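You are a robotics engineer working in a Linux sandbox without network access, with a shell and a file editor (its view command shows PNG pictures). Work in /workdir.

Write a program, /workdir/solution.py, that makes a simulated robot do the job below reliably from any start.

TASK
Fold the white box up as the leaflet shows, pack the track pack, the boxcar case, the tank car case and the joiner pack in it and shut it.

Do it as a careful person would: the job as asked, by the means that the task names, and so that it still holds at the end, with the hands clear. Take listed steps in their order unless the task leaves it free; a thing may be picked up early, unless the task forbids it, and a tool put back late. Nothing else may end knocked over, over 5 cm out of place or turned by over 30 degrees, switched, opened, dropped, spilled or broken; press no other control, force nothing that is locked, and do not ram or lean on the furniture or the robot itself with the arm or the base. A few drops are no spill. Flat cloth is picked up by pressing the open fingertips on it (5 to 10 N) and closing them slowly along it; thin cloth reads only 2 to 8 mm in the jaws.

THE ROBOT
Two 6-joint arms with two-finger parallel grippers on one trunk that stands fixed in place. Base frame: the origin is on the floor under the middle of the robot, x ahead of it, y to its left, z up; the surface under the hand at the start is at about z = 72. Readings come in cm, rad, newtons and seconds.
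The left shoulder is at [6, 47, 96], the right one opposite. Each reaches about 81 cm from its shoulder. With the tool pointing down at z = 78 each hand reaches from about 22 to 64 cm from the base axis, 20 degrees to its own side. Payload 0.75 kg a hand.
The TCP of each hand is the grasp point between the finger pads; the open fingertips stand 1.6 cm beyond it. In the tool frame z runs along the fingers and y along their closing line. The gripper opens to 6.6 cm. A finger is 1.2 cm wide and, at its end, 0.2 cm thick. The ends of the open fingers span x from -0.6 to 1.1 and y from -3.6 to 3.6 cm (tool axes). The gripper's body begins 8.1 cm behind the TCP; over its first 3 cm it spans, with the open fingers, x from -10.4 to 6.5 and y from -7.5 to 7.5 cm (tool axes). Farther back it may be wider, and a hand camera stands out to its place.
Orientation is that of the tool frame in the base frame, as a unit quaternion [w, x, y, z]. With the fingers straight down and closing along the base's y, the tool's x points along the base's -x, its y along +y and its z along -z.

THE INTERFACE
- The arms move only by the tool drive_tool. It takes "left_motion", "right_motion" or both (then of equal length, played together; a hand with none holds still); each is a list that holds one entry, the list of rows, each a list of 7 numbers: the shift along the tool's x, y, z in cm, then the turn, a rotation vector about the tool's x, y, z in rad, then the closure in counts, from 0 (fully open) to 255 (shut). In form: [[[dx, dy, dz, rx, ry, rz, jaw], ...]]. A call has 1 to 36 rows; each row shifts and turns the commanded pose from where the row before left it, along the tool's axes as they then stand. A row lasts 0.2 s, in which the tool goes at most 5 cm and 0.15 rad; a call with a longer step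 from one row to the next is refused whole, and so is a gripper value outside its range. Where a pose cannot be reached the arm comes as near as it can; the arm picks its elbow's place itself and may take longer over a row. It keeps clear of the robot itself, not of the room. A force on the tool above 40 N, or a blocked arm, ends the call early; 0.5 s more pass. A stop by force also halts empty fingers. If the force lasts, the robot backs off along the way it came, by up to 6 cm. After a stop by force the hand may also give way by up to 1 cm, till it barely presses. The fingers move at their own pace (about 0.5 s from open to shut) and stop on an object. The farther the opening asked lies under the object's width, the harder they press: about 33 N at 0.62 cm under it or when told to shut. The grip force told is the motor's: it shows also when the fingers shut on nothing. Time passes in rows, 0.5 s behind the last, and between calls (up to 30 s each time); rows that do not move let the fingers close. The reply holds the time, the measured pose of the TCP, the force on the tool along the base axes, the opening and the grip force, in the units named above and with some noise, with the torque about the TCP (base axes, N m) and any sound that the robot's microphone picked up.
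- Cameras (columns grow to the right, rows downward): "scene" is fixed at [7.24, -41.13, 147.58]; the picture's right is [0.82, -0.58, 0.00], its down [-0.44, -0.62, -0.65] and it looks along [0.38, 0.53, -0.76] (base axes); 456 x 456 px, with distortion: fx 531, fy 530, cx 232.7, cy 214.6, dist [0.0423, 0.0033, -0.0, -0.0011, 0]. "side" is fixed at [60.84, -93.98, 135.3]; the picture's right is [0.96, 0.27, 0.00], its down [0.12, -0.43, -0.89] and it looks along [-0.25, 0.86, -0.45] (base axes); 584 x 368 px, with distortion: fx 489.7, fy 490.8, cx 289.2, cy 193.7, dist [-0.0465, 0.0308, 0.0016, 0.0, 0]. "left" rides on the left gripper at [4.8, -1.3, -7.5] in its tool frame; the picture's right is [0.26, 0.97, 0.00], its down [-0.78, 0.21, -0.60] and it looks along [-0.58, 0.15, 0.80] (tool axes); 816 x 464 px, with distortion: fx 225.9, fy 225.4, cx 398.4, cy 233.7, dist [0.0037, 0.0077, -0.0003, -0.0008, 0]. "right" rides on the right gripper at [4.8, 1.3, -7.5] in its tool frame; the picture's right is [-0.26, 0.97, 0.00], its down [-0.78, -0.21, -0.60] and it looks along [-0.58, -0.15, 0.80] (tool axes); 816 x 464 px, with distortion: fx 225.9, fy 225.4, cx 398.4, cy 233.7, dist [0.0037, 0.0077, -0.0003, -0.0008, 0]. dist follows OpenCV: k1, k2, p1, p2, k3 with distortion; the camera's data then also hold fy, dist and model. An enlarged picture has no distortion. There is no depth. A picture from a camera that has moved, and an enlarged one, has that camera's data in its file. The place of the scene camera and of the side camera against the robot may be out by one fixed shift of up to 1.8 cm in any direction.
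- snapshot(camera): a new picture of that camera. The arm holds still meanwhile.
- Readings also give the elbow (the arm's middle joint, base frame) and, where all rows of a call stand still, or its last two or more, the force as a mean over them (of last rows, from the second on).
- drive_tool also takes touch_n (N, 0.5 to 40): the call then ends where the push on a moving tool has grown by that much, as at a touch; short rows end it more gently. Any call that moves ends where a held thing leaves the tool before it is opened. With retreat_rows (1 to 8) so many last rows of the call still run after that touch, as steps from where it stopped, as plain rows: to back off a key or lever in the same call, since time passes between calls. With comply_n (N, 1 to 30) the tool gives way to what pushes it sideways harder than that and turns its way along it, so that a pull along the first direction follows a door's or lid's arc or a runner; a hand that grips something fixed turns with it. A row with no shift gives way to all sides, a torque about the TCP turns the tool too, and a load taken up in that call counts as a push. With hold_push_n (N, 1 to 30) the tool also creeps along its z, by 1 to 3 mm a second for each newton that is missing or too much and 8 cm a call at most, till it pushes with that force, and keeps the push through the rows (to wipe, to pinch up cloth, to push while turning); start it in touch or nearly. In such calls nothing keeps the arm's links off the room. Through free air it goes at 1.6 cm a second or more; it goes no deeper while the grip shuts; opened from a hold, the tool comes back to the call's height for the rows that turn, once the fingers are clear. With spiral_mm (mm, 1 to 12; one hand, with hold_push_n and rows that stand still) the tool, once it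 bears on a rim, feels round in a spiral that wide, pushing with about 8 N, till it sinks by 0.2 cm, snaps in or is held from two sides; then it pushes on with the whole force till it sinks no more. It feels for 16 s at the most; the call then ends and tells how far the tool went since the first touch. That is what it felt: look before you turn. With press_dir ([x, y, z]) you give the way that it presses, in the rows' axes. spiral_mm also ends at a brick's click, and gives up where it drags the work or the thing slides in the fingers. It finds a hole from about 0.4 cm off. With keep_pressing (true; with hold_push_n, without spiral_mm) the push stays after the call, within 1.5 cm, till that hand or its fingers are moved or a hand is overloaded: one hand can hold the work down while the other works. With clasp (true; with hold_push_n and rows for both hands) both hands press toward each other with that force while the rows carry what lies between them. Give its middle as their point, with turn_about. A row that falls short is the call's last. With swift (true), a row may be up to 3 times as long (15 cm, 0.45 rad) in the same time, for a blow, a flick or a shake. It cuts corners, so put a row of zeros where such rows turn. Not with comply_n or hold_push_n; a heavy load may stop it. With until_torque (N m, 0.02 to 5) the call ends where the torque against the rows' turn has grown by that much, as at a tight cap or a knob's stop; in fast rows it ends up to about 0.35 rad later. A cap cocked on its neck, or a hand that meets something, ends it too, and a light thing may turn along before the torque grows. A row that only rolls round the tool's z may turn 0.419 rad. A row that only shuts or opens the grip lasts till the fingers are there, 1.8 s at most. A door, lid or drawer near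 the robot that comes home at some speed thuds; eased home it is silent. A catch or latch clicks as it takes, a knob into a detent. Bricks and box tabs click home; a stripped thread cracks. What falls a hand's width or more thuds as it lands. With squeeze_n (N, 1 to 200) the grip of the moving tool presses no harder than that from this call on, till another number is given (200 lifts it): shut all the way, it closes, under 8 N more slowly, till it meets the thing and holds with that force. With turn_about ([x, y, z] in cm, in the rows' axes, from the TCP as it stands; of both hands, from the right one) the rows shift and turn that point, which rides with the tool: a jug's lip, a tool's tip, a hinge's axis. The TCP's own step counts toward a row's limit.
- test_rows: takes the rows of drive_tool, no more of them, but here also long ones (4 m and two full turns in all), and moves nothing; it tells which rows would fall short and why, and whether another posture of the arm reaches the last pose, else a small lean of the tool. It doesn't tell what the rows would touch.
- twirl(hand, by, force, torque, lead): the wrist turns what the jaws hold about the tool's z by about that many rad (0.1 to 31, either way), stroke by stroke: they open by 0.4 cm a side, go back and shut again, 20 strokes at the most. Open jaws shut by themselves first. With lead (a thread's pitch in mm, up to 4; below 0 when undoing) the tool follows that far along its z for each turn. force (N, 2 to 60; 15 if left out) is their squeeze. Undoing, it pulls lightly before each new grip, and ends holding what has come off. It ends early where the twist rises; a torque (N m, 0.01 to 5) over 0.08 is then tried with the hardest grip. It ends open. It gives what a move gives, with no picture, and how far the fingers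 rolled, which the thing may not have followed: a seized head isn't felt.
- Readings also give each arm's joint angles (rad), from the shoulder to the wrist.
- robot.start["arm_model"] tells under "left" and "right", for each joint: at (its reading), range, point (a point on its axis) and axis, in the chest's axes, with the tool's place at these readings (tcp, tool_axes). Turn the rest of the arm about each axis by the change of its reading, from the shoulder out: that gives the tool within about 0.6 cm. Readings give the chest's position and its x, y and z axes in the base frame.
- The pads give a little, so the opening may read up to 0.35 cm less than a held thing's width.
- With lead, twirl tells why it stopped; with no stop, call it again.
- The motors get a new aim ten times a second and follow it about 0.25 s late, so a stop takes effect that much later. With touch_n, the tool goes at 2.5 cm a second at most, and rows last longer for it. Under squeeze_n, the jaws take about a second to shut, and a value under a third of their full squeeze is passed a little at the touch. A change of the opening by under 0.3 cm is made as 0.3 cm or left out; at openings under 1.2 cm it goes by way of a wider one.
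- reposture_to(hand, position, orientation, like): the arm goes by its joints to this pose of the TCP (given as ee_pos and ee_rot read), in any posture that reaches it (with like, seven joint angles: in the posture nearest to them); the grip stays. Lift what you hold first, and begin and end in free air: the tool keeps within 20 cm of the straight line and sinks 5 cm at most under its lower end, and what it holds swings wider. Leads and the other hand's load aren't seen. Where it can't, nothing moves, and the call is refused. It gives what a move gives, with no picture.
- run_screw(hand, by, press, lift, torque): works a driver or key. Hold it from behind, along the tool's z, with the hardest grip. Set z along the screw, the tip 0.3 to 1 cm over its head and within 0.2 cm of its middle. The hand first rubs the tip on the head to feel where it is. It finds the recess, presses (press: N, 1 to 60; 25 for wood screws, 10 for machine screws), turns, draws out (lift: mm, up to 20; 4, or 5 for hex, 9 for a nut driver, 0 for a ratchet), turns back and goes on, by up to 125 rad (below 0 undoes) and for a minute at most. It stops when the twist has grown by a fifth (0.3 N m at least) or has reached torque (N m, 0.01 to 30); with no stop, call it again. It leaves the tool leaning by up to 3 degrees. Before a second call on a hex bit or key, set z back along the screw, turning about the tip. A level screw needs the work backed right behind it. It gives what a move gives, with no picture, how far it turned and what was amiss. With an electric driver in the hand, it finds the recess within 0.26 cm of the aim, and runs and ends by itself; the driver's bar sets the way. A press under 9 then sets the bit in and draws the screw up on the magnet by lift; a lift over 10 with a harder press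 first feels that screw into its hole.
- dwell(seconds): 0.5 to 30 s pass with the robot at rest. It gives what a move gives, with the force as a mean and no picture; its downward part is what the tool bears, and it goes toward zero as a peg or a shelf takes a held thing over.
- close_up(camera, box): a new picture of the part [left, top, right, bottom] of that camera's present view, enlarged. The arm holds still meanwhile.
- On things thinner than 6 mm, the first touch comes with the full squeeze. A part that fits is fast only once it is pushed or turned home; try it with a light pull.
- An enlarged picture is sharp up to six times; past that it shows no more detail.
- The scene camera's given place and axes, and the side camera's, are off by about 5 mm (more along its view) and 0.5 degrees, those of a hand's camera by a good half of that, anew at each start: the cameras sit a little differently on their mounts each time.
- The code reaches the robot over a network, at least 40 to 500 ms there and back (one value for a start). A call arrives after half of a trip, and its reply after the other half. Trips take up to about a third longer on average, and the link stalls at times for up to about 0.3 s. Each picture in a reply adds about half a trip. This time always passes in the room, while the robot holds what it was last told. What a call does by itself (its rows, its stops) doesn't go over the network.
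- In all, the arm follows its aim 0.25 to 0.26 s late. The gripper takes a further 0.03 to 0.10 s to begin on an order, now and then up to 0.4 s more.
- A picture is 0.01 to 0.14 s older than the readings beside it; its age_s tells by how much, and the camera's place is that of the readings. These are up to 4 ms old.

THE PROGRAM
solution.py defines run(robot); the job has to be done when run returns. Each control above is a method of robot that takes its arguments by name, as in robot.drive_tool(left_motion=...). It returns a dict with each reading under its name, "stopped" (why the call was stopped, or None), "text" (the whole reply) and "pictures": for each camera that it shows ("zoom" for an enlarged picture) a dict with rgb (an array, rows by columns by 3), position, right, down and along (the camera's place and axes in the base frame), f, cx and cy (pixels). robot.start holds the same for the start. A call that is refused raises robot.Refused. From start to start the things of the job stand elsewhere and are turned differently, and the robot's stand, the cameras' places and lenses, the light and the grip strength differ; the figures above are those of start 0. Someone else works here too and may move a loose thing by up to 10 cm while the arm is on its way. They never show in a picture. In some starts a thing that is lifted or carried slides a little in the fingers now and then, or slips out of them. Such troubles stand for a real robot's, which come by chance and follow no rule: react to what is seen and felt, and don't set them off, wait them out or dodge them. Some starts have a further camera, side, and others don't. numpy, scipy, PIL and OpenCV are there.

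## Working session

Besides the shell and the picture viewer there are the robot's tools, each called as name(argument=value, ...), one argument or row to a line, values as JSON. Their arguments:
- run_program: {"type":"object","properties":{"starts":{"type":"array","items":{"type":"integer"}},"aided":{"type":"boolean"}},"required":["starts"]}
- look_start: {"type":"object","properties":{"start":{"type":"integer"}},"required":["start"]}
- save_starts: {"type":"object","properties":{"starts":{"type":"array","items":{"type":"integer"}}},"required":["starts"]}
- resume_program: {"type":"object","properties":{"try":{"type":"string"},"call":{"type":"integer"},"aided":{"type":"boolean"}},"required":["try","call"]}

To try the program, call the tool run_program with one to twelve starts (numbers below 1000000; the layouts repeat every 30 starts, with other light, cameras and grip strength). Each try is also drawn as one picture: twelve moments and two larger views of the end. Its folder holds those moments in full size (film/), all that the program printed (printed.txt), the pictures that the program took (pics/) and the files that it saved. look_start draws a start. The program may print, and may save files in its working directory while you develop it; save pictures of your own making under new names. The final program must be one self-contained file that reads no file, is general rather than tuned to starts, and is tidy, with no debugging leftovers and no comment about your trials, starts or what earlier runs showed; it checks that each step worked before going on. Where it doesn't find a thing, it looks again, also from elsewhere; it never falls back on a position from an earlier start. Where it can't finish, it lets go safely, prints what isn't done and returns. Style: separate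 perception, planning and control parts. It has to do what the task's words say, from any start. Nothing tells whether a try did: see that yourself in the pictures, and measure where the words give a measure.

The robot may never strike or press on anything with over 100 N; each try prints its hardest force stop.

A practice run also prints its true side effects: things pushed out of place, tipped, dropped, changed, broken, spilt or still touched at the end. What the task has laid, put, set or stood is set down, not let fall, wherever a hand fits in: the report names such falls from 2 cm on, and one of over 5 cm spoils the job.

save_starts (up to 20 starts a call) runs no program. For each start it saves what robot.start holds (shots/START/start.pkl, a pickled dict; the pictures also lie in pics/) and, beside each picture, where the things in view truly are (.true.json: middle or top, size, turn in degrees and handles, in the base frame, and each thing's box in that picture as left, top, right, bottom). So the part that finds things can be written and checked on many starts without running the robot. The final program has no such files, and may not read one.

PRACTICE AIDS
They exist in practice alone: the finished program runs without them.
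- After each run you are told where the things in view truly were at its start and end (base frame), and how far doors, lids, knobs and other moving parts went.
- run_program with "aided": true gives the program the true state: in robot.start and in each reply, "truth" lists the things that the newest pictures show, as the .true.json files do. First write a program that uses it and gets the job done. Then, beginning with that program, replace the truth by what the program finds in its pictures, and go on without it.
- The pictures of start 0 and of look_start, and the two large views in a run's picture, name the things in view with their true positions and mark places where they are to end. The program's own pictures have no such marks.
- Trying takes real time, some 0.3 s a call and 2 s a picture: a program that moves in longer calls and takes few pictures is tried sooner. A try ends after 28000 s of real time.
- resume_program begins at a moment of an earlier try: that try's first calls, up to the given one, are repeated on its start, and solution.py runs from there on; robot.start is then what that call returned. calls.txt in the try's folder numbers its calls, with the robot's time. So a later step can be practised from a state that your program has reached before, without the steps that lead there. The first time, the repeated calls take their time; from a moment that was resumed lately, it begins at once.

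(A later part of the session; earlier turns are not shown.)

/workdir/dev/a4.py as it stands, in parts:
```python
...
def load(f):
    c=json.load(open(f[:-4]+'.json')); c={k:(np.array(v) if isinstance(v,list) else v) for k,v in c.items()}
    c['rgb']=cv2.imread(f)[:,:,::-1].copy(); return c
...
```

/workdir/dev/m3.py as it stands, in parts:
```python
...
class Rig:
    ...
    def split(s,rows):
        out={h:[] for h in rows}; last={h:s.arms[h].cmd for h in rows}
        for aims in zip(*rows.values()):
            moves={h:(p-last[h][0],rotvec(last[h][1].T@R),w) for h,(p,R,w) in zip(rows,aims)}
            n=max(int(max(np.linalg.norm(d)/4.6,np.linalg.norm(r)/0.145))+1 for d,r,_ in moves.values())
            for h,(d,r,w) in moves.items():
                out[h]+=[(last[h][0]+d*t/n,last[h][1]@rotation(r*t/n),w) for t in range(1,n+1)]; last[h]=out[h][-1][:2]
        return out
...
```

```bash
cd /workdir; cat dev/p3.py; cat dev/mk.sh; cat dev/e29.py; cat dev/e31.py
```

```text
def cosd(a): return np.cos(np.radians(a))
def sind(a): return np.sin(np.radians(a))
def slide(rig,box,x,y,yaw,arm=None,at=(0,5),closing=X):
    a=arm or rig.left; goal=Box(x,y,yaw)
    a.travel(box.at(*at,1.5),tool(box.R@closing),OPEN); a.settle()
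    a.to(box.at(*at,0.1),F=-9*Z,step=0.7); a.to(goal.at(*at,0.1),tool(goal.R@closing),step=1.2,ang=0.05); a.settle(1,0.3)
    a.by(2*Z,F=0*Z)
class Crease:
    """A crease lying on the table: n points out over its flap, and turns about e raise the flap."""
    def __init__(s,box,name,length,along=0,flip=1):
        _,pivot,out,_=PANELS[name]; s.name,s.L,s.flip,s.edge=name,length,flip,length
        s.n=box.R@[*out,0]; s.e=np.cross(s.n,Z); s.C=box.at(*pivot)+along*s.e-(0.28*s.n if name=='inner wall' else 0)
    def ray(s,angle): return turn(s.e,angle)@s.n
    def R(s,roll): return turn(s.e,roll)@tool(s.flip*s.n)
    def pin(s,out,roll,w,z=0.0):
        """the inner fingertip stands `out` beyond the crease"""
        return dict(p=s.C+out*s.n+z*Z+s.ray(roll)*w/2,R=s.R(roll))
    def pinch(s,r,angle,roll=None,off=0.0):
        return dict(p=s.C+MID*Z+r*s.ray(angle)+off*s.ray(angle-90 if roll is None else roll),R=s.R(angle-90 if roll is None else roll))
def see(rig,name):
    box=rig.look()
    if name not in rig.seen: box=rig.look(zoom=(box.on(name,*PANELS[name][1]),25))
    if name not in rig.seen: box=rig.look(cam='left')
    if name not in rig.seen: print('UNSEEN',name)
    return box
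def angle_of(rig,name):
    t=see(rig,name).angles; return round(t[name]+(t['wall top'] if name=='inner wall' else 0),1)
def steps(a,b,d): return np.linspace(a,b,max(1,int(np.ceil(abs(b-a)/d)))+1)[1:]
PRESS=23
def springback(top): return max(0.0,0.58*(top-12))
GAP=0.55
def stance(a,c):
    p,R=a.pose(); d=c.n@(p-c.C)
    return d-a.width/2,d+a.width/2,np.degrees(np.arcsin(R[:,2]@c.n))
def catch(rig,a,c,lean=-1.3):
    p=c.C+c.n*(c.L+GAP-OPEN/2); roll=-3.0
    a.travel(p+0.8*Z,c.R(roll),OPEN,high=min(7,a.p[2]-TABLE) if np.linalg.norm(a.p-p)<2.5 else 7); a.settle()
    for i in range(3):
        a.to(p,F=-PRESS*Z,step=0.5); gap=stance(a,c)[1]-c.L
        if abs(gap-GAP)<0.25 or i==2: break
        p=p+c.n*(GAP-gap); a.go(dict(F=0*Z),dict(p=p+0.5*Z),{})
    roll=lean; a.go(dict(R=c.R(roll)),{}); r1=stance(a,c)[2]
    if abs(r1-lean)>0.25: roll+=1.3*(lean-r1); a.go(dict(R=c.R(roll)),{})
    r2=stance(a,c)[2]; Te=c.e@rig.reply[a.name+'_torque']; segs=[dict(w=c.L-0.4),{}]
    for k in range(1,7): segs+=[dict(R=c.R(roll+0.3*k),p=p-c.n*gap/2*min(1,k/4)),{}]
    a.go(*segs,squeeze_n=6); w=a.width
    print('catch',c.name,'lands',i+1,'gap %.2f roll %.1f %.1f Te %.2f'%(gap,r1,r2,Te),'end',np.array(stance(a,c)),'w',w,rig.reply[a.name+'_finger_force'],'Fz',rig.reply[a.name+'_force'][2])
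    return w,roll+1.8
def first(rig,a,c,top=20):
    w,t0=catch(rig,a,c); out=c.n@(a.p-c.C)-w/2; ws=[]
    for t,S in((2.5,6),(5,9),(8,11),(13,12),(20,12)) if w>c.L+0.05 else []:
        if t>top: break
        a.go(*[c.pin(out,x,w) for x in steps(t0,t,1.5)],squeeze_n=S); t0=t; ws.append((a.width,rig.reply[a.name+'_finger_force']))
        if a.width<c.L-0.2: break
    top=t0; t=angle_of(rig,c.name); w=max(a.width,c.L)
    a.go(*[c.pin(out,t,w) for t in steps(top,min(top,7),5)],dict(c.pin(out,min(top,6),w+0.5),w=w+0.5),dict(c.pin(out,1,OPEN),w=OPEN),dict(c.pin(out,1,OPEN,0.5),F=0*Z))
    rest=angle_of(rig,c.name); print('  ==> top',t,'rest',rest,ws)
    return t
def rock(rig,a,c,rest,tilt=46,final=None,hold=0):
    L=c.L; D=min(OPEN-0.45-L*cosd(rest),L-0.45); r0=min(2.0,rest-5)
    a.go(dict(c.pin(-D,r0,OPEN,0.6),w=OPEN),{},{}); a.settle(2,0.12); a.go(dict(c.pin(-D,r0,OPEN),F=-PRESS*Z),step=0.5)
    h=L*sind(rest-r0)-D*sind(r0)
    lead=lambda t: np.degrees(np.arcsin(min(1,(h+D*sind(t))/L,sind(rest+(90-rest)*t/tilt))))
    span=lambda t: D*cosd(t)+L*cosd(lead(t))
    bite=lambda t: np.interp(lead(t),[45,65],[0.9,0.1])
    a.go(dict(c.pin(-D,r0,span(r0)),w=span(r0)),dict(w=span(r0)-bite(r0)),{},{},squeeze_n=9); w1=a.width
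    a.go(*[dict(c.pin(-D,t,span(t)),w=span(t)-bite(t)) for t in steps(r0,tilt,3.5)]); w2=a.width; top=tilt+lead(tilt); t1=angle_of(rig,c.name)
    if final:
        gap=lambda x: D*cosd(tilt)-D*sind(tilt)*np.tan(np.radians(x-90-tilt))
        ws=steps(span(tilt),max(0.3,gap(final)),0.35); top=final
        a.go(*[dict(c.pin(-D,tilt,w),w=w) for w in ws],{},{},squeeze_n=200); a.show('  folded'); t1=(t1,angle_of(rig,c.name))
        if hold: rig.wait(hold)
        a.go(*[dict(c.pin(-D,tilt,w),w=w) for w in ws[::-2]])
    new=springback(top); back=[t for t in steps(tilt,r0,5) if t+lead(t)>new+12] or [tilt]
    a.go(*[dict(c.pin(-D,t,span(t)),w=span(t)-bite(t)) for t in back],dict(c.pin(-D,back[-1],span(back[-1])+0.7),w=span(back[-1])+0.7),dict(c.pin(-D,1,OPEN),w=OPEN),dict(c.pin(-D,1,OPEN,0.6),F=0*Z))
    print('  rock D %.2f'%D,'w %.2f/%.2f %.2f/%.2f'%(w1,span(r0),w2,span(tilt)),'top %.0f'%top,t1,'rest %.1f'%new,angle_of(rig,c.name),'crease err %.2f'%(c.n@(c.C-Crease(rig.look(),c.name,c.L).C)),'#%d'%len(rig.log))
    return new
def orient(a,c):
    def room(f):
        c.flip=f; return a.room([c.pin(-D,t,w) for D,t,w in((0.5,-3,6),(1,46,5.8),(3,46,1))])
    c.flip=max((1,-1),key=room)
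def raise_flap(rig,a,name,L,along,goal,final,hold=0,flip=1):
    for i in range(10):
        box=see(rig,name); rest=box.angles[name]+(box.angles['wall top'] if name=='inner wall' else 0); c=Crease(box,name,L,along,flip)
        if rest>goal: break
        orient(a,c)
        if rest<4.5: first(rig,a,c,36 if name=='inner wall' else 20)
        else: rock(rig,a,c,rest,final=final if rest>45 else None,hold=hold)
    a.by(7*Z)
def carry(rig,a,x,y,yaw,name='right side',v=4):
    box=rig.look(); u=9.1*(1 if 'right' in name else -1); goal=Box(x,y,yaw)
    a.travel(box.at(u,v,7),tool(box.R[:,0]),3.0,high=8); a.settle(); a.to(box.at(u,v,3.2),step=1); a.go(dict(w=0),{},squeeze_n=200)
    a.to(goal.at(u,v,3.3),tool(goal.R[:,0]),step=1.5,ang=0.06); a.go({},{}); a.settle(); a.go(dict(w=2.5),{}); a.by(5*Z)
def leaning(arm,p,tilt,closing=None):
    """tool tilted toward its own shoulder"""
    out=unit(np.r_[(p-arm.kin.shoulder)[:2],0]); along=out*sind(tilt)-Z*cosd(tilt)
    return tool(out if closing is None else closing,along)
def pin_down(rig,a,p,tilt=35,N=15):
    R=max((leaning(a,p,tilt)@turn(Z,f) for f in(0,180)),key=lambda R:a.room([dict(p=p,R=R)]))
    a.travel(p+1.5*Z,R,0.0,high=9); a.settle(); a.to(p,F=-N*Z,step=0.7)
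def unpin(a): a.go(dict(F=0*Z),dict(p=a.p+6*Z))
def ear_pose(box,su,sv,angle,flip,r=4.3,z=3.3):
    d=box.R@[-su*sind(angle),sv*cosd(angle),0]
    return dict(p=box.at(9.1*su,8.22*sv,z)+r*d,R=tool(flip*np.cross(Z,d)))
def fold_ear(rig,a,su,sv,top=158,hold=0):
    name=('right' if su>0 else 'left')+(' back' if sv>0 else ' front')+' ear'; box=rig.look(); rest=box.angles[name]
    flip=max((1,-1),key=lambda f:a.room([ear_pose(box,su,sv,t,f) for t in [rest,*steps(rest,top,10)]]))
    pose=lambda t,**k: ear_pose(box,su,sv,t,flip,**k)
    a.travel(**pose(rest,z=6.5),w=3.0,high=8); a.settle(); a.go(pose(rest),step=1); a.go(dict(w=0),{},squeeze_n=200); w=a.width
    a.go(*[pose(t) for t in steps(rest,top,7.5)],{},{},ang=0.14); a.show('  ear',box); t1=rig.look().angles[name]
    if hold: rig.wait(hold)
    a.go(*[pose(t) for t in steps(top,92,7.5)],dict(w=2.5),{},pose(92,z=7.5),ang=0.14)
    print(name,'flip',flip,'w',w,'top',t1,'rest',rig.look('after').angles[name])
def side_grip(box,roll=0,v=3,z=3.3,su=1):
    T=turn(box.R[:,1],-su*roll)
    return dict(p=box.at(-9.1*su,v)+T@box.R@[18.2*su,0,z],R=T@tool(box.R[:,0]))
def take_side(rig,a,v=3,su=1):
    box=rig.look(); g=side_grip(box,0,v,su=su)
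    a.travel(g['p']+3.7*Z,g['R'],3.0,high=8); a.settle(); a.go(g,step=1); a.go(dict(w=0),{},squeeze_n=200)
    return box
def curl_pose(box,u,v,z,lean,side,w):
    R=box.R@turn(Y,-side)@turn(X,lean)@DOWN
    return dict(p=box.at(u,v-8.45,z)-R[:,1]*w/2,R=R,w=w)
def blend(a,b,t): return Box(*(np.array([a.x,a.y,a.yaw])*(1-t)+t*np.array([b.x,b.y,b.yaw])))
def fold_front(rig,a,b,B0,B1):
    take_side(rig,a); a.go(side_grip(B0),{},{},step=1.5,ang=0.06); a.settle(); rig.look('held')
    a.go(side_grip(B0,16),{},{},step=1,ang=0.05); a.settle(); rig.look('tilted')
    g=curl_pose(B0,5.5,-12.5,2.0,45,0,0); b.travel(g['p'],g['R'],0,high=10); b.settle()
    b.go(curl_pose(B0,5.5,-9.9,2.0,45,0,0),{},{},step=0.7); b.settle(); b.show('under',B0); rig.look('under')
    path=[(0,5,-9.0,3.0,45,0,0),(0.15,4,-7.5,4.3,45,0,0),(0.4,3,-5.5,6.2,45,0,1.5),(0.7,1.5,-3,7.8,45,0,3),(1,0,-0.3,8.6,45,0,4.6),None,
          (1,0,1.4,8.3,45,0,4.6),(1,0,2.8,7.3,45,0,4.6),(1,0,3.5,5.4,40,5,4.7),(1,0,3.3,3.8,25,12,3.75),(1,0,2.9,2.2,10,20,3.05),(1,0,2.4,0.9,0,22,2.5),None]
    segs=[]
    for k in path:
        if k: B=blend(B0,B1,k[0]); segs.append(dict(left=side_grip(B),right=curl_pose(B,*k[1:]))); continue
        rig.play(segs+[dict(left={},right={})]*2,step=0.7,ang=0.06); segs=[]; b.show('curl',B); rig.look('curl')
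    b.settle(3); b.show('low',B1); rig.look('low')
    b.go(curl_pose(B1,0,0.56,0.9,0,22,0.64),{},dict(w=0),{},{},step=0.3); b.show('squeezed',B1); rig.look('squeezed'); rig.snap('right')
    rig.wait(3); b.show('waited',B1); rig.look('waited')
    b.go(dict(w=2.5),{}); rig.look('opened'); b.go(dict(w=0),{},{}); b.show('again',B1); rig.look('again')
    b.go(dict(w=2.5),{}); b.go(dict(p=b.p-10*b.R[:,2])); a.go(dict(w=2.5),{}); a.by(6*Z); rig.look('free')
#!/bin/bash
cd /workdir/dev; cat k3.py m3.py p3.py "$@" > ../solution.py; cd ..; python3 -c "import runpy; runpy.run_path('solution.py')"
def run(robot):
    rig=Rig(robot,CAL[15]); a,b=rig.left,rig.right
    try:
        rig.resume(); fold_front(rig,a,b,Box(40,25.5,0),Box(38,14,10))
    except Trouble as e: print(e)
    finally: rig.save()
def run(robot):
    rig=Rig(robot,CAL[15]); a,b=rig.left,rig.right
    try:
        b.park(); slide(rig,rig.look(),42,19,0); rig.look("slid")
        for name,L in(('right side',5.25),('left side',5.25),('lid flap',4.6),('right lid wing',4.65),('left lid wing',4.65)):
            for top in(8,8,20):
                c=Crease(see(rig,name),name,L,0); orient(a,c); first(rig,a,c,top)
    except Trouble as e: print(e)
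    finally: rig.save()
```

```bash
cd /workdir; for s in 15 45; do echo == $s; cut -c1-210 runs/048_start$s/printed.txt | head -60; done; ls start0/pics
```

```text
== 15
  LOOK slid [42.4, 17.6, 72.1] 11.0 0 {} #10
catch right side lands 1 gap 0.34 roll -1.9 -1.4 Te -0.74 end [-0.97  5.13  0.45] w 6.1 6.3 Fz 17.2
  ==> top 10.3 rest 0.2 [(6.1, 6.6), (6.08, 6.0), (6.06, 8.9)]
catch right side lands 1 gap 0.38 roll -1.4 -1.4 Te -0.56 end [-0.92  5.1   0.3 ] w 6.02 7.3 Fz 17.1
  ==> top 10.6 rest 0.1 [(6.01, 6.1), (6.0, 8.7), (5.98, 8.9)]
catch right side lands 1 gap 0.56 roll -1.1 -1.1 Te -0.65 end [-0.67  5.03  0.5 ] w 5.7 6.7 Fz 15.7
  ==> top 0.1 rest 0.3 [(5.7, 6.6), (5.69, 6.6), (5.68, 8.8), (4.79, 0.1)]
UNSEEN left side
catch left side lands 1 gap 0.64 roll -1.0 -1.1 Te -0.71 end [-0.7   5.31  0.53] w 6.01 5.2 Fz 30.4
  ==> top 11.7 rest 0.1 [(6.01, 4.2), (5.99, 9.0), (5.98, 9.2)]
catch left side lands 3 gap 0.66 roll -0.7 -1.5 Te 0.53 end [-0.13  5.65  0.46] w 5.78 5.9 Fz 34.1
STOP stopped in row 2 (left hand): the force on the tool passed its limit at 40 N (the readings are from after the stop); the #81
  ==> top 0.4 rest 0.4 [(5.78, 5.3), (4.94, 0.0)]
STOP stopped in row 14 (left hand): the force on the tool passed its limit at 41 N (the readings are from after the stop); th #93
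catch left side lands 1 gap 0.72 roll -1.0 -1.3 Te -0.24 end [-0.47  5.41  0.4 ] w 5.88 7.0 Fz 4.4
  ==> top 1.3 rest 1.3 [(4.74, 0.0)]
UNSEEN lid flap
catch lid flap lands 1 gap 0.55 roll -1.3 -1.3 Te -0.47 end [-1.31  4.52  0.42] w 5.83 5.6 Fz 21.4
  ==> top 12.6 rest 0.2 [(5.83, 5.4), (5.8, 9.0), (5.78, 9.3)]
STOP stopped in row 9 (left hand): the force on the tool passed its limit at 43 N (the readings are from after the stop); the #120
catch lid flap lands 1 gap 0.65 roll -1.2 -1.2 Te -0.52 end [-1.34  4.48 -0.59] w 5.82 4.4 Fz 4.6
  ==> top 1.3 rest 1.3 [(4.19, 0.0)]
STOP stopped in row 3 (left hand): the force on the tool passed its limit at 40 N (the readings are from after the stop); the #129
catch lid flap lands 1 gap 0.62 roll -1.4 -1.4 Te 0.01 end [-0.47  3.69  0.77] w 4.16 0.2 Fz 2.0
  ==> top 1.3 rest 1.3 []
catch right lid wing lands 3 gap 0.18 roll -1.9 -1.8 Te -0.17 end [-1.65  4.48  0.27] w 6.13 4.5 Fz 13.8
  ==> top 12.3 rest 0.3 [(6.12, 4.6), (6.1, 8.9), (6.06, 9.2)]
catch right lid wing lands 1 gap 0.41 roll -1.5 -1.5 Te -0.57 end [-1.5   4.42  0.23] w 5.92 5.8 Fz 14.0
  ==> top 12.7 rest 0.3 [(5.92, 5.8), (5.9, 5.2), (5.86, 8.2)]
catch right lid wing lands 1 gap 0.37 roll -1.3 -1.3 Te -0.54 end [-1.64  4.38  0.63] w 6.02 4.0 Fz 13.4
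  ==> top 2.6 rest 2.9 [(6.02, 3.8), (5.99, 9.0), (5.96, 8.4), (5.17, 0.0), (4.1, 0.1)]
  TEXT left hand out of reach, approached as far as the arm can: row 2 (row 2: the arm would meet the robot's body; short by 0.3 cm and 0.0 rad)
STOP short #190
catch left lid wing lands 3 gap 0.73 roll -1.0 -1.7 Te 0.06 end [-0.11  4.09  0.48] w 4.2 0.4 Fz 8.4
  TEXT left hand out of reach, approached as far as the arm can: row 4 (row 4: the arm would meet the robot's body; short by 0.5 cm and 0.0 rad)
STOP short #195
  ==> top 0.4 rest 0.3 []
STOP stopped in row 3 (left hand): the force on the tool passed its limit at 52 N (the readings are from after the stop); the #201
catch left lid wing lands 3 gap 0.87 roll -1.1 -1.1 Te -0.66 end [-0.83  4.51  0.8 ] w 5.34 6.6 Fz 29.1
  ==> top 12.1 rest 0.4 [(5.34, 6.3), (5.32, 9.2), (5.3, 8.6)]
STOP stopped in row 3 (left hand): the force on the tool passed its limit at 42 N (the readings are from after the stop); the #218
catch left lid wing lands 3 gap 0.68 roll -1.1 -1.1 Te -0.53 end [-0.91  4.54  0.73] w 5.45 4.6 Fz 29.0
  ==> top 27.6 rest 9.6 [(5.45, 4.2), (5.42, 8.7), (5.41, 8.7), (5.36, 9.9), (5.29, 9.6)]
== 45
  LOOK slid [42.5, 17.7, 72.1] 12.0 0 {} #10
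catch right side lands 2 gap 0.79 roll -1.2 -1.2 Te -0.54 end [-0.61  5.03  0.54] w 5.64 5.6 Fz 12.5
  ==> top 10.2 rest 0.1 [(5.62, 5.9), (5.62, 4.8), (5.6, 9.5)]
catch right side lands 1 gap 0.41 roll -1.2 -1.2 Te -0.59 end [-0.98  5.01  0.25] w 5.99 7.1 Fz 16.3
  ==> top 11.0 rest 0.3 [(5.99, 6.2), (5.97, 9.4), (5.95, 8.8)]
catch right side lands 1 gap 0.63 roll -1.3 -1.3 Te -0.57 end [-0.73  5.1   0.62] w 5.83 3.1 Fz 15.9
  ==> top 23.5 rest 7.7 [(5.83, 3.8), (5.79, 9.1), (5.79, 9.0), (5.76, 9.4), (5.51, 6.9)]
UNSEEN left side
catch left side lands 2 gap 0.57 roll -0.8 -1.3 Te -0.68 end [-0.73  5.37  0.05] w 6.1 4.9 Fz 24.6
  ==> top 12.1 rest 0.1 [(6.1, 4.6), (6.08, 9.2), (6.06, 8.6)]
STOP stopped in row 13 (left hand): the force on the tool passed its limit at 41 N (the readings are from after the stop); th #80
catch left side lands 1 gap 0.76 roll -1.0 -1.2 Te -0.71 end [-0.51  5.42  0.48] w 5.93 0.0 Fz 1.1
  ==> top 1.0 rest 1.0 [(4.94, 0.1)]
catch left side lands 2 gap 0.33 roll -0.8 -1.3 Te -0.58 end [-0.99  5.36  0.38] w 6.35 7.1 Fz 31.0
  ==> top 27.8 rest 9.8 [(6.33, 6.8), (6.33, 6.0), (6.29, 8.7), (6.23, 10.1), (6.16, 9.5)]
UNSEEN lid flap
catch lid flap lands 1 gap 0.63 roll -0.7 -1.8 Te 1.06 end [-0.48  4.94  0.12] w 5.42 4.9 Fz 29.5
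  ==> top 13.4 rest 0.3 [(5.4, 5.0), (5.38, 9.2), (5.36, 8.7)]
STOP stopped in row 11 (left hand): the force on the tool passed its limit at 44 N (the readings are from after the stop); th #128
catch lid flap lands 2 gap 0.48 roll -1.1 -1.1 Te -1.04 end [-1.55  4.62  0.33] w 6.17 0.0 Fz 5.0
  ==> top 1.3 rest 1.3 [(4.28, 0.0)]
STOP stopped in row 3 (left hand): the force on the tool passed its limit at 40 N (the readings are from after the stop); the #137
catch lid flap lands 1 gap 0.58 roll -1.1 -1.1 Te -0.00 end [-0.5  3.7  0.4] w 4.2 0.0 Fz 2.7
  ==> top 1.3 rest 1.3 []
catch right lid wing lands 2 gap 0.73 roll -1.4 -1.4 Te -0.46 end [-0.79  4.4   0.39] w 5.19 6.2 Fz 10.3
  ==> top 11.9 rest 0.3 [(5.19, 6.6), (5.17, 9.0), (5.17, 8.7)]
catch right lid wing lands 1 gap 0.37 roll -1.4 -1.4 Te -0.61 end [-1.59  4.55  0.16] w 6.14 6.2 Fz 15.9
  ==> top 13.5 rest 0.4 [(6.12, 5.5), (6.1, 10.0), (6.06, 9.8)]
catch right lid wing lands 1 gap 0.58 roll -1.0 -1.5 Te -0.24 end [-1.26  4.55  0.29] w 5.81 6.2 Fz 11.5
  ==> top 27.8 rest 9.8 [(5.81, 5.9), (5.79, 5.9), (5.76, 9.0), (5.72, 9.1), (5.34, 6.9)]
  TEXT left hand out of reach, approached as far as the arm can: row 12 (row 12: the arm would meet the robot's body; short by 2.4 cm and 0.0 rad)
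STOP short #189
  TEXT left hand out of reach, approached as far as the arm can: row 1 (row 1: the arm would meet the robot's body; short by 0.5 cm and 0.0 rad)
STOP short #190
  TEXT left hand out of reach, approached as far as the arm can: row 3 (row 3: the arm would meet the robot's body; short by 1.3 cm and 0.0 rad)
STOP short #193
catch left lid wing lands 1 gap 0.41 roll -0.9 -1.5 Te 0.08 end [-0.36  3.99 -1.29] w 4.35 0.2 Fz 3.4
  TEXT left hand out of reach, approached as far as the arm can: row 1 (row 1: the arm would meet the robot's body; short by 2.9 cm and 0.017 rad)
STOP short #195
  ==> top 0.7 rest 0.7 []
  TEXT left hand out of reach, approached as far as the arm can: row 6 (row 6: the arm would meet the robot's body; short by 2.5 cm and 0.0 rad)
STOP short #198
  TEXT left hand out of reach, approached as far as the arm can: row 1 (row 1: the arm would meet the robot's body; short by 0.5 cm and 0.0 rad)
STOP short #199
catch left lid wing lands 1 gap 0.57 roll -1.1 -1.1 Te -0.08 end [-0.29  3.85  0.39] w 4.14 0.2 Fz 14.2
  TEXT left hand out of reach, approached as far as the arm can: row 1 (row 1: the arm would meet the robot's body; short by 0.3 cm and 0.0 rad)
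STOP short #203
  ==> top 0.1 rest 0.1 []
  TEXT left hand out of reach, approached as far as the arm can: row 1 (row 1: the arm would meet the robot's body; short by 0.4 cm and 0.017 rad)
STOP short #206
  TEXT left hand out of reach, approached as far as the arm can: row 2 (row 2: the arm would meet the robot's body; short by 0.5 cm and 0.017 rad)
STOP short #207
  TEXT left hand out of reach, approached as far as the arm can: row 1 (row 1: the arm would meet the robot's body; short by 0.5 cm and 0.035 rad)
STOP short #208
  TEXT left hand out of reach, approached as far as the arm can: row 1 (row 1: the arm would meet the robot's body; short by 0.4 cm and 0.07 rad)
STOP short #209
catch left lid wing lands 1 gap 0.48 roll 0.2 0.2 Te -0.10 end [-0.86  3.34  0.29] w 4.2 0.1 Fz 3.6
  ==> top 0.2 rest 0.2 []
000_left.json
000_left.png
000_right.json
000_right.png
000_scene.json
000_scene.png
000_side.json
000_side.png
```

View /workdir/start0/pics/000_scene.png

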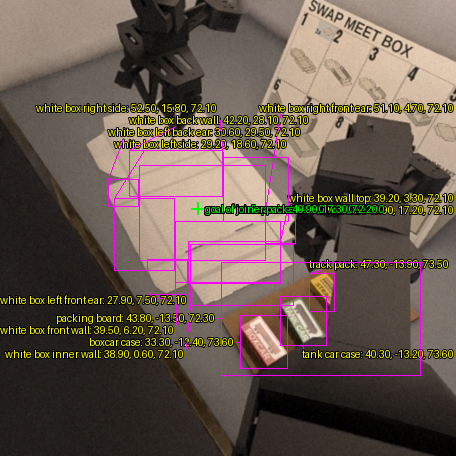

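View /workdir/start0/pics/000_side.png

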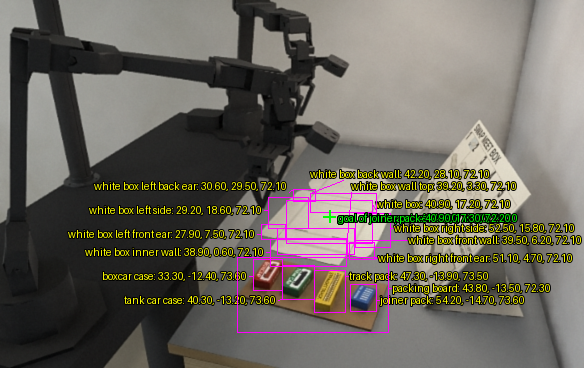

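```bash
cd /workdir; cut -c1-230 runs/046_start15/printed.txt; echo; grep -A14 "curl" runs/045_start15/printed.txt | cut -c1-230 | tail -22; grep -i -h "sound\|click\|thud" runs/04*/calls.txt runs/04*/printed.txt | head
```

```text
  LOOK held [40.0, 25.5, 72.1] 1.0 0 {'rs': 90.2, 'rbe': 93.9, 'rfe': 91.7, 'lbe': 91.8, 'ls': 90.0, 'lfe': 92.7} #12
  LOOK tilted [39.3, 25.8, 74.5] 1.0 14 {'rs': 91.5, 'rbe': 93.9, 'rfe': 91.7, 'bw': 2.6, 'lbe': 91.8, 'ls': 90.0, 'lfe': 92.7} #16
under r [  5.57 -18.3    1.98] off [ 0.07  0.05 -0.02] [-0.2  0.1 -0.1] F [-6.6, -7.1, 4.1] w 0.0 24.2 #22
  LOOK under [39.3, 25.6, 74.7] 0.0 14 {'rs': 91.5, 'rbe': 93.9, 'rfe': 91.7, 'bw': 1.8, 'lbe': 91.8, 'lfe': 92.7, 'ls': 90.0} #23
curl r [ -0.01 -10.63   6.36] off [-0.01 -0.25 -0.62] [-0.2  0.3  0.1] F [9.1, 8.4, -5.2] w 4.58 0.0 #24
  LOOK curl [38.1, 14.2, 72.1] 10.0 0 {'iw': 5.5, 'wt': 16.5, 'rs': 89.4, 'fw': 78.2, 'rbe': 93.8, 'lfe': 91.9, 'rfe': 91.5, 'ls': 90.0, 'lbe': 91.3} #25
curl r [ 0.03 -7.11  1.21] off [0.03 0.19 0.31] [ 0.5 -0.1  0.2] F [-8.0, -16.2, 4.8] w 2.54 0.7 #26
  LOOK curl [38.1, 13.9, 72.1] 10.0 0 {'iw': 55.3, 'fw': 90.5, 'wt': 101.8, 'rs': 90.1, 'lfe': 90.9, 'rbe': 93.8, 'rfe': 90.3, 'ls': 90.5, 'lbe': 91.3} #27
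low r [-0.1  -7.33  0.65] off [-0.1  -0.03 -0.25] [-0.4  0.  -0.3] F [-5.7, -13.5, 3.5] w 2.46 0.2 #30
  LOOK low [38.1, 13.8, 72.1] 11.0 0 {'iw': 58.7, 'fw': 90.4, 'wt': 100.9, 'rs': 90.0, 'lfe': 90.1, 'rbe': 93.8, 'rfe': 90.0, 'ls': 90.5, 'lbe': 91.3} #31
squeezed r [-0.11 -8.04  0.68] off [-0.11  0.17 -0.22] [-0.3  0.1  0. ] F [7.9, 16.8, -1.4] w 0.53 32.5 #32
  LOOK squeezed [38.2, 14.0, 72.1] 10.0 0 {'fw': 89.8, 'iw': 106.3, 'wt': 74.0, 'rs': 90.0, 'lfe': 89.6, 'rbe': 93.7, 'rfe': 89.6, 'ls': 90.5, 'lbe': 91.2} #33
waited r [-0.13 -8.08  0.68] off [-0.13  0.13 -0.22] [-0.4  0.   0.1] F [6.8, 14.9, -2.1] w 0.52 32.1 #35
  LOOK waited [38.1, 13.9, 72.1] 10.0 0 {'fw': 89.8, 'iw': 106.2, 'wt': 74.2, 'rs': 89.9, 'lfe': 89.6, 'rbe': 93.7, 'rfe': 89.6, 'ls': 90.5, 'lbe': 91.2} #36
  LOOK opened [38.2, 13.8, 72.1] 10.0 0 {'fw': 89.6, 'iw': 105.5, 'wt': 73.2, 'rs': 89.8, 'lfe': 89.6, 'rbe': 93.7, 'rfe': 89.6, 'ls': 90.5, 'lbe': 91.2} #38
again r [-0.09 -8.09  0.68] off [-0.09  0.12 -0.22] [-0.3  0.   0.4] F [-1.9, -3.3, 0.2] w 0.52 32.1 #39
  LOOK again [38.2, 13.9, 72.1] 10.0 0 {'fw': 89.8, 'iw': 106.6, 'wt': 73.8, 'rs': 90.0, 'lfe': 89.6, 'rbe': 93.6, 'rfe': 89.6, 'ls': 90.5, 'lbe': 91.1} #40
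  LOOK free [38.2, 13.8, 72.1] 10.0 0 {'wt': 73.3, 'lfe': 89.6, 'rs': 89.8, 'iw': 105.3, 'fw': 89.6, 'rbe': 93.6, 'ls': 90.5, 'rfe': 89.6, 'lbe': 91.1} #45

curl r [ -0.14 -10.59   6.44] off [-0.14 -0.21 -0.54] [-0.3 -0.1  0.3] F [7.1, 5.1, -4.4] w 4.62 0.0 #97
hold l [9.52 3.26 3.4 ] off [0.42 0.26 0.1 ] [ 0.  -0.4  0.1] F [-8.7, 7.7, 1.9] w 0.1 31.8 #97
  LOOK curl [38.4, 18.0, 72.1] 10.0 0 {'iw': 8.0, 'wt': 24.0, 'rs': 90.3, 'fw': 72.8, 'rbe': 93.7, 'lfe': 91.7, 'rfe': 91.4, 'ls': 89.9, 'lbe': 91.1} #98
curl r [ 0.35 -6.67  4.48] off [0.22 0.09 0.38] [ 0.3 -0.4  0.2] F [-7.2, -10.6, 5.2] w 4.63 0.1 #100
hold l [9.53 3.23 3.39] off [0.43 0.23 0.09] [ 0.  -0.4  0.1] F [-6.9, 6.1, 2.1] w 0.1 31.7 #100
  LOOK curl [38.4, 17.9, 72.1] 10.0 0 {'wt': 70.0, 'iw': 13.9, 'fw': 90.5, 'rs': 90.3, 'lfe': 91.7, 'rbe': 93.7, 'rfe': 91.4, 'ls': 89.9, 'lbe': 91.1} #101
curl r [ 0.33 -6.85  3.52] off [0.21 0.39 0.77] [ 0.8 -0.7  0.2] F [-5.9, -13.4, 5.9] w 2.63 0.7 #103
hold l [9.55 3.18 3.4 ] off [0.45 0.18 0.1 ] [-0.1 -0.4  0.1] F [-6.0, 5.4, 3.7] w 0.1 32.0 #103
  LOOK curl [38.5, 17.8, 72.1] 10.0 0 {'wt': 100.8, 'iw': 35.3, 'fw': 89.7, 'rs': 90.3, 'lfe': 90.8, 'rbe': 93.7, 'rfe': 90.9, 'ls': 90.2, 'lbe': 91.1} #104
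curl r [ 0.23 -7.36  3.04] off [0.2  0.39 0.87] [ 1.  -0.8  0.7] F [-5.4, -14.6, 6.8] w 1.52 1.4 #106
hold l [9.5  3.09 3.38] off [0.4  0.09 0.08] [-0.1 -0.4  0.1] F [-5.4, 4.3, 2.2] w 0.1 31.8 #106
  LOOK curl [38.4, 17.7, 72.1] 10.0 0 {'wt': 101.0, 'fw': 90.0, 'iw': 61.0, 'rs': 90.3, 'lfe': 90.2, 'rbe': 93.7, 'rfe': 90.2, 'ls': 90.2, 'lbe': 91.0} #107
squeezed r [ 0.02 -7.5   3.08] off [0.02 0.71 1.08] [ 1.4 -0.4  0.5] F [-5.6, -15.1, 5.9] w 1.33 29.2 #109
  LOOK squeezed [38.3, 17.6, 72.1] 10.0 0 {'wt': 99.3, 'iw': 64.1, 'fw': 89.2, 'rs': 90.3, 'lfe': 89.6, 'rbe': 93.7, 'rfe': 89.6, 'ls': 90.2, 'lbe': 91.0} #110
  LOOK opened [38.3, 17.5, 72.1] 10.0 0 {'wt': 98.3, 'iw': 57.7, 'fw': 89.0, 'rs': 90.3, 'lfe': 89.6, 'rbe': 93.7, 'rfe': 89.6, 'ls': 90.2, 'lbe': 91.0} #113
  LOOK free [38.3, 17.2, 72.1] 10.0 0 {'iw': 34.7, 'lfe': 89.4, 'wt': 63.2, 'fw': 58.5, 'rs': 90.3, 'rbe': 93.7, 'ls': 90.2, 'rfe': 89.4, 'lbe': 91.0} #117
```

```bash
cd /workdir; ls runs/046_start15 runs/046_start15/pics | head -50; python3 - <<'E'
import pickle
L=pickle.load(open('runs/046_start15/log.pkl','rb'))
for l in L[-16:]:
    if l['name']=='drive_tool': print(l['reply']['text'][:900].replace('\n',' | ')); print(list(l['reply'].keys())); break
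for l in L[::-1]:
    if l['name']=='snapshot':
        for t in l['reply']['truth']: print(t)
        break
E
```

```text
runs/046_start15:
calls.txt
film
film.png
log.pkl
pics
printed.txt
solution.py

runs/046_start15/pics:
257_scene.json
257_scene.png
260_scene.json
260_scene.png
269_scene.json
269_scene.png
273_scene.json
273_scene.png
280_scene.json
280_scene.png
282_scene.json
282_scene.png
284_scene.json
284_scene.png
288_scene.json
288_scene.png
290_scene.json
290_scene.png
291_right.json
291_right.png
293_scene.json
293_scene.png
295_scene.json
295_scene.png
297_scene.json
297_scene.png
302_scene.json
302_scene.png
t: 432.0 | left_ee_pos: [46.45, 18.15, 77.32] | left_ee_rot: [0.005, 0.641, 0.768, -0.011] | left_force: [-4.9, 3.3, 0.4] | left_torque: [0.25, -0.05, -0.15] | left_grip_width: 0.08 | left_finger_force: 32.2 | left_joint angles: [0.611, 0.742, 0.0, 1.422, 0.028, 0.97, -0.798] | left_elbow: [26.2, 32.9, 114.13] | right_ee_pos: [39.08, 5.54, 74.12] | right_ee_rot: [0.186, -0.06, 0.981, -0.009] | right_force: [-5.7, -13.5, 3.5] | right_torque: [0.02, -0.08, -0.04] | right_grip_width: 2.46 | right_finger_force: 0.2 | right_joint angles: [1.114, 1.173, 0.0, 0.717, -0.372, 1.105, 1.136] | right_elbow: [19.22, -20.11, 102.21] | right joints allow a turn about the tool's z of: [1.92, -4.189] | chest position: [0.01, -0.0, 95.99] | chest axes: [[1.0, 0.0, 0.0], [0.0, 1.0, 0.0], [0.0, 0.0, 1.0]]
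['stopped', 'text', 't', 'left_ee_pos', 'left_ee_rot', 'left_force', 'left_torque', 'left_grip_width', 'left_finger_force', 'left_joint angles', 'left_elbow', 'right_ee_pos', 'right_ee_rot', 'right_force', 'right_torque', 'right_grip_width', 'right_finger_force', 'right_joint angles', 'right_elbow', "right joints allow a turn about the tool's z of", 'chest position', 'chest axes', 'truth']
{'name': 'white box', 'centre': [38.2, 13.8, 72.1], 'size': [18.2, 16.9, 0.2], 'yaw': 10.0, 'tilt': 0, 'foot_top_z': [72.0, 72.2]}
{'name': 'track pack', 'centre': [42.5, -18.4, 73.5], 'size': [11.5, 3.2, 1.8], 'yaw': -91.0, 'tilt': 0, 'foot_top_z': [72.6, 74.4]}
{'name': 'white box inside', 'top': [38.2, 13.9, 72.2], 'size': [15.6, 13.6], 'yaw': 10.0}
{'name': 'boxcar case', 'centre': [28.5, -17.6, 73.6], 'size': [7.8, 3.8, 2.1], 'yaw': -90.0, 'tilt': 0, 'foot_top_z': [72.6, 74.7]}
{'name': 'tank car case', 'centre': [35.5, -18.0, 73.6], 'size': [7.8, 3.8, 2.1], 'yaw': -97.0, 'tilt': 0, 'foot_top_z': [72.6, 74.7]}
{'name': 'joiner pack', 'centre': [49.4, -18.8, 73.6], 'size': [5.2, 3.6, 2.0], 'yaw': -99.0, 'tilt': 0, 'foot_top_z': [72.6, 74.6]}
{'name': 'white box wall top', 'centre': [39.7, 5.7, 77.4], 'moves': 'turns', 'axis': [-0.98, -0.18, 0.0], 'pivot': [39.7, 5.4, 77.3], 'now': 73.3, 'shut_open': [90.0, 0.0]}
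{'name': 'white box left front ear', 'centre': [33.6, 4.6, 74.7], 'handles': [[35.9, 5.0, 73.6]], 'moves': 'turns', 'axis': [0.01, 0.0, 1.0], 'pivot': [30.8, 4.1, 74.7], 'now': 89.6, 'shut_open': [90.0, 0.0]}
{'name': 'white box right side', 'centre': [47.2, 15.4, 74.7], 'moves': 'turns', 'axis': [0.18, -0.98, 0.0], 'pivot': [47.2, 15.4, 72.1], 'now': 89.8, 'shut_open': [90.0, 0.0]}
{'name': 'white box inner wall', 'centre': [39.6, 6.0, 74.9], 'handles': [[39.6, 6.0, 73.1]], 'moves': 'turns', 'axis': [-0.98, -0.18, 0.0], 'pivot': [39.7, 5.9, 77.4], 'now': 105.3, 'shut_open': [90.0, 0.0]}
{'name': 'white box front wall', 'centre': [39.7, 5.5, 74.7], 'moves': 'turns', 'axis': [-0.98, -0.18, 0.0], 'pivot': [39.7, 5.5, 72.1], 'now': 89.6, 'shut_open': [90.0, 0.0]}
{'name': 'white box right back ear', 'centre': [43.0, 22.9, 74.7], 'handles': [[40.9, 22.3, 74.3]], 'moves': 'turns', 'axis': [0.0, 0.0, 1.0], 'pivot': [45.7, 23.5, 74.7], 'now': 93.6, 'shut_open': [90.0, 0.0]}
{'name': 'white box left side', 'centre': [29.3, 12.2, 74.7], 'moves': 'turns', 'axis': [-0.18, 0.98, 0.0], 'pivot': [29.3, 12.1, 72.1], 'now': 90.5, 'shut_open': [90.0, 0.0]}
{'name': 'white box right front ear', 'centre': [45.8, 6.8, 74.7], 'handles': [[43.5, 6.4, 74.3]], 'moves': 'turns', 'axis': [0.0, 0.0, -1.0], 'pivot': [48.6, 7.4, 74.7], 'now': 89.6, 'shut_open': [90.0, 0.0]}
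{'name': 'white box back wall', 'centre': [36.2, 24.7, 72.1], 'moves': 'turns', 'axis': [0.98, 0.18, 0.0], 'pivot': [36.7, 22.1, 72.1], 'now': 0.0, 'shut_open': [90.0, 0.0]}
{'name': 'white box left back ear', 'centre': [30.5, 20.7, 74.6], 'handles': [[32.6, 21.0, 73.6]], 'moves': 'turns', 'axis': [-0.01, 0.0, -1.0], 'pivot': [27.8, 20.2, 74.7], 'now': 91.1, 'shut_open': [90.0, 0.0]}
```

```bash
cd /workdir; python3 - <<'E'
import pickle,glob,collections,re
c=collections.Counter()
for f in glob.glob('runs/04*/log.pkl'):
    for l in pickle.load(open(f,'rb')):
        for line in l['reply'].get('text','').split('\n'):
            c[re.sub(r'[-\d.]+','#',line)[:90]]+=1
for k,v in c.most_common(): print(v,k)
E
python3 - <<'E'
import json,glob,numpy as np
acc={}
for f in glob.glob('/workdir/shots/*/pics/*.true.json'):
    T=json.load(open(f)); T=T if isinstance(T,list) else T.get('things',T)
    d={t['name']:t for t in T}
    if 'white box' not in d: continue
    b=d['white box']; 
    for n,t in d.items():
        if 'pivot' in t:
            ax=np.array(t['axis'][:2]); ax/=np.linalg.norm(ax); nn=np.array([-ax[1],ax[0]])
            acc.setdefault(n,[]).append([abs((np.array(t['centre'][:2])-t['pivot'][:2])@nn),abs((np.array(t['pivot'][:2])-b['centre'][:2])@nn)]+[abs((np.array(t['handles'][0][:2])-t['pivot'][:2])@nn) if 'handles' in t else 0])
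for n,v in acc.items(): print(n,len(v),np.round(np.mean(v,0),3),np.round(np.std(v,0),3))
E
```

```text
964 t: #
964 left_ee_pos: [#, #, #]
964 left_ee_rot: [#, #, #, #]
964 left_force: [#, #, #]
964 left_torque: [#, #, #]
964 left_grip_width: #
964 left_finger_force: #
964 left_joint angles: [#, #, #, #, #, #, #]
964 left_elbow: [#, #, #]
964 right_ee_pos: [#, #, #]
964 right_ee_rot: [#, #, #, #]
964 right_force: [#, #, #]
964 right_torque: [#, #, #]
964 right_grip_width: #
964 right_finger_force: #
964 right_joint angles: [#, #, #, #, #, #, #]
964 right_elbow: [#, #, #]
964 chest position: [#, #, #]
964 chest axes: [[#, #, #], [#, #, #], [#, #, #]]
890 left joints allow a turn about the tool's z of: [#, #]
362 taken
354 stops so far: #, the hardest at # N
223 left_mean force: [#, #, #]
223 right_mean force: [#, #, #]
56 right joints allow a turn about the tool's z of: [#, #]
14 left hand out of reach, approached as far as the arm can: row # (row #: the arm would meet
12 stopped in row # (left hand): the force on the tool passed its limit at # N (the readings 
5 # times; it has an f, cx and cy of its own
2 stopped in row # (left hand): the held thing left the tool; the commanded pose is now the 
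white box left side 116 [2.615 9.093 0.   ] [0.038 0.045 0.   ]
white box back wall 120 [2.608 8.472 0.   ] [0.04  0.036 0.   ]
white box left back ear 108 [2.783 8.221 4.907] [0.037 0.052 0.046]
white box front wall 120 [2.611 8.453 0.   ] [0.044 0.045 0.   ]
white box left front ear 120 [2.932 8.212 5.195] [0.037 0.049 0.031]
white box inner wall 116 [ 2.569 14.128  4.354] [0.039 0.042 0.045]
white box right side 120 [2.622 9.107 0.   ] [0.037 0.029 0.   ]
white box wall top 116 [ 0.251 13.653  0.   ] [0.048 0.042 0.   ]
white box right back ear 24 [2.777 8.258 4.902] [0.038 0.058 0.047]
white box right front ear 96 [2.935 8.217 5.203] [0.034 0.059 0.028]
white box left lid wing 20 [2.054 8.713 3.713] [0.026 0.044 0.043]
white box lid 8 [ 8.101 13.687  0.   ] [0.002 0.016 0.   ]
white box right lid wing 4 [2.094 8.766 3.769] [0. 0. 0.]
```

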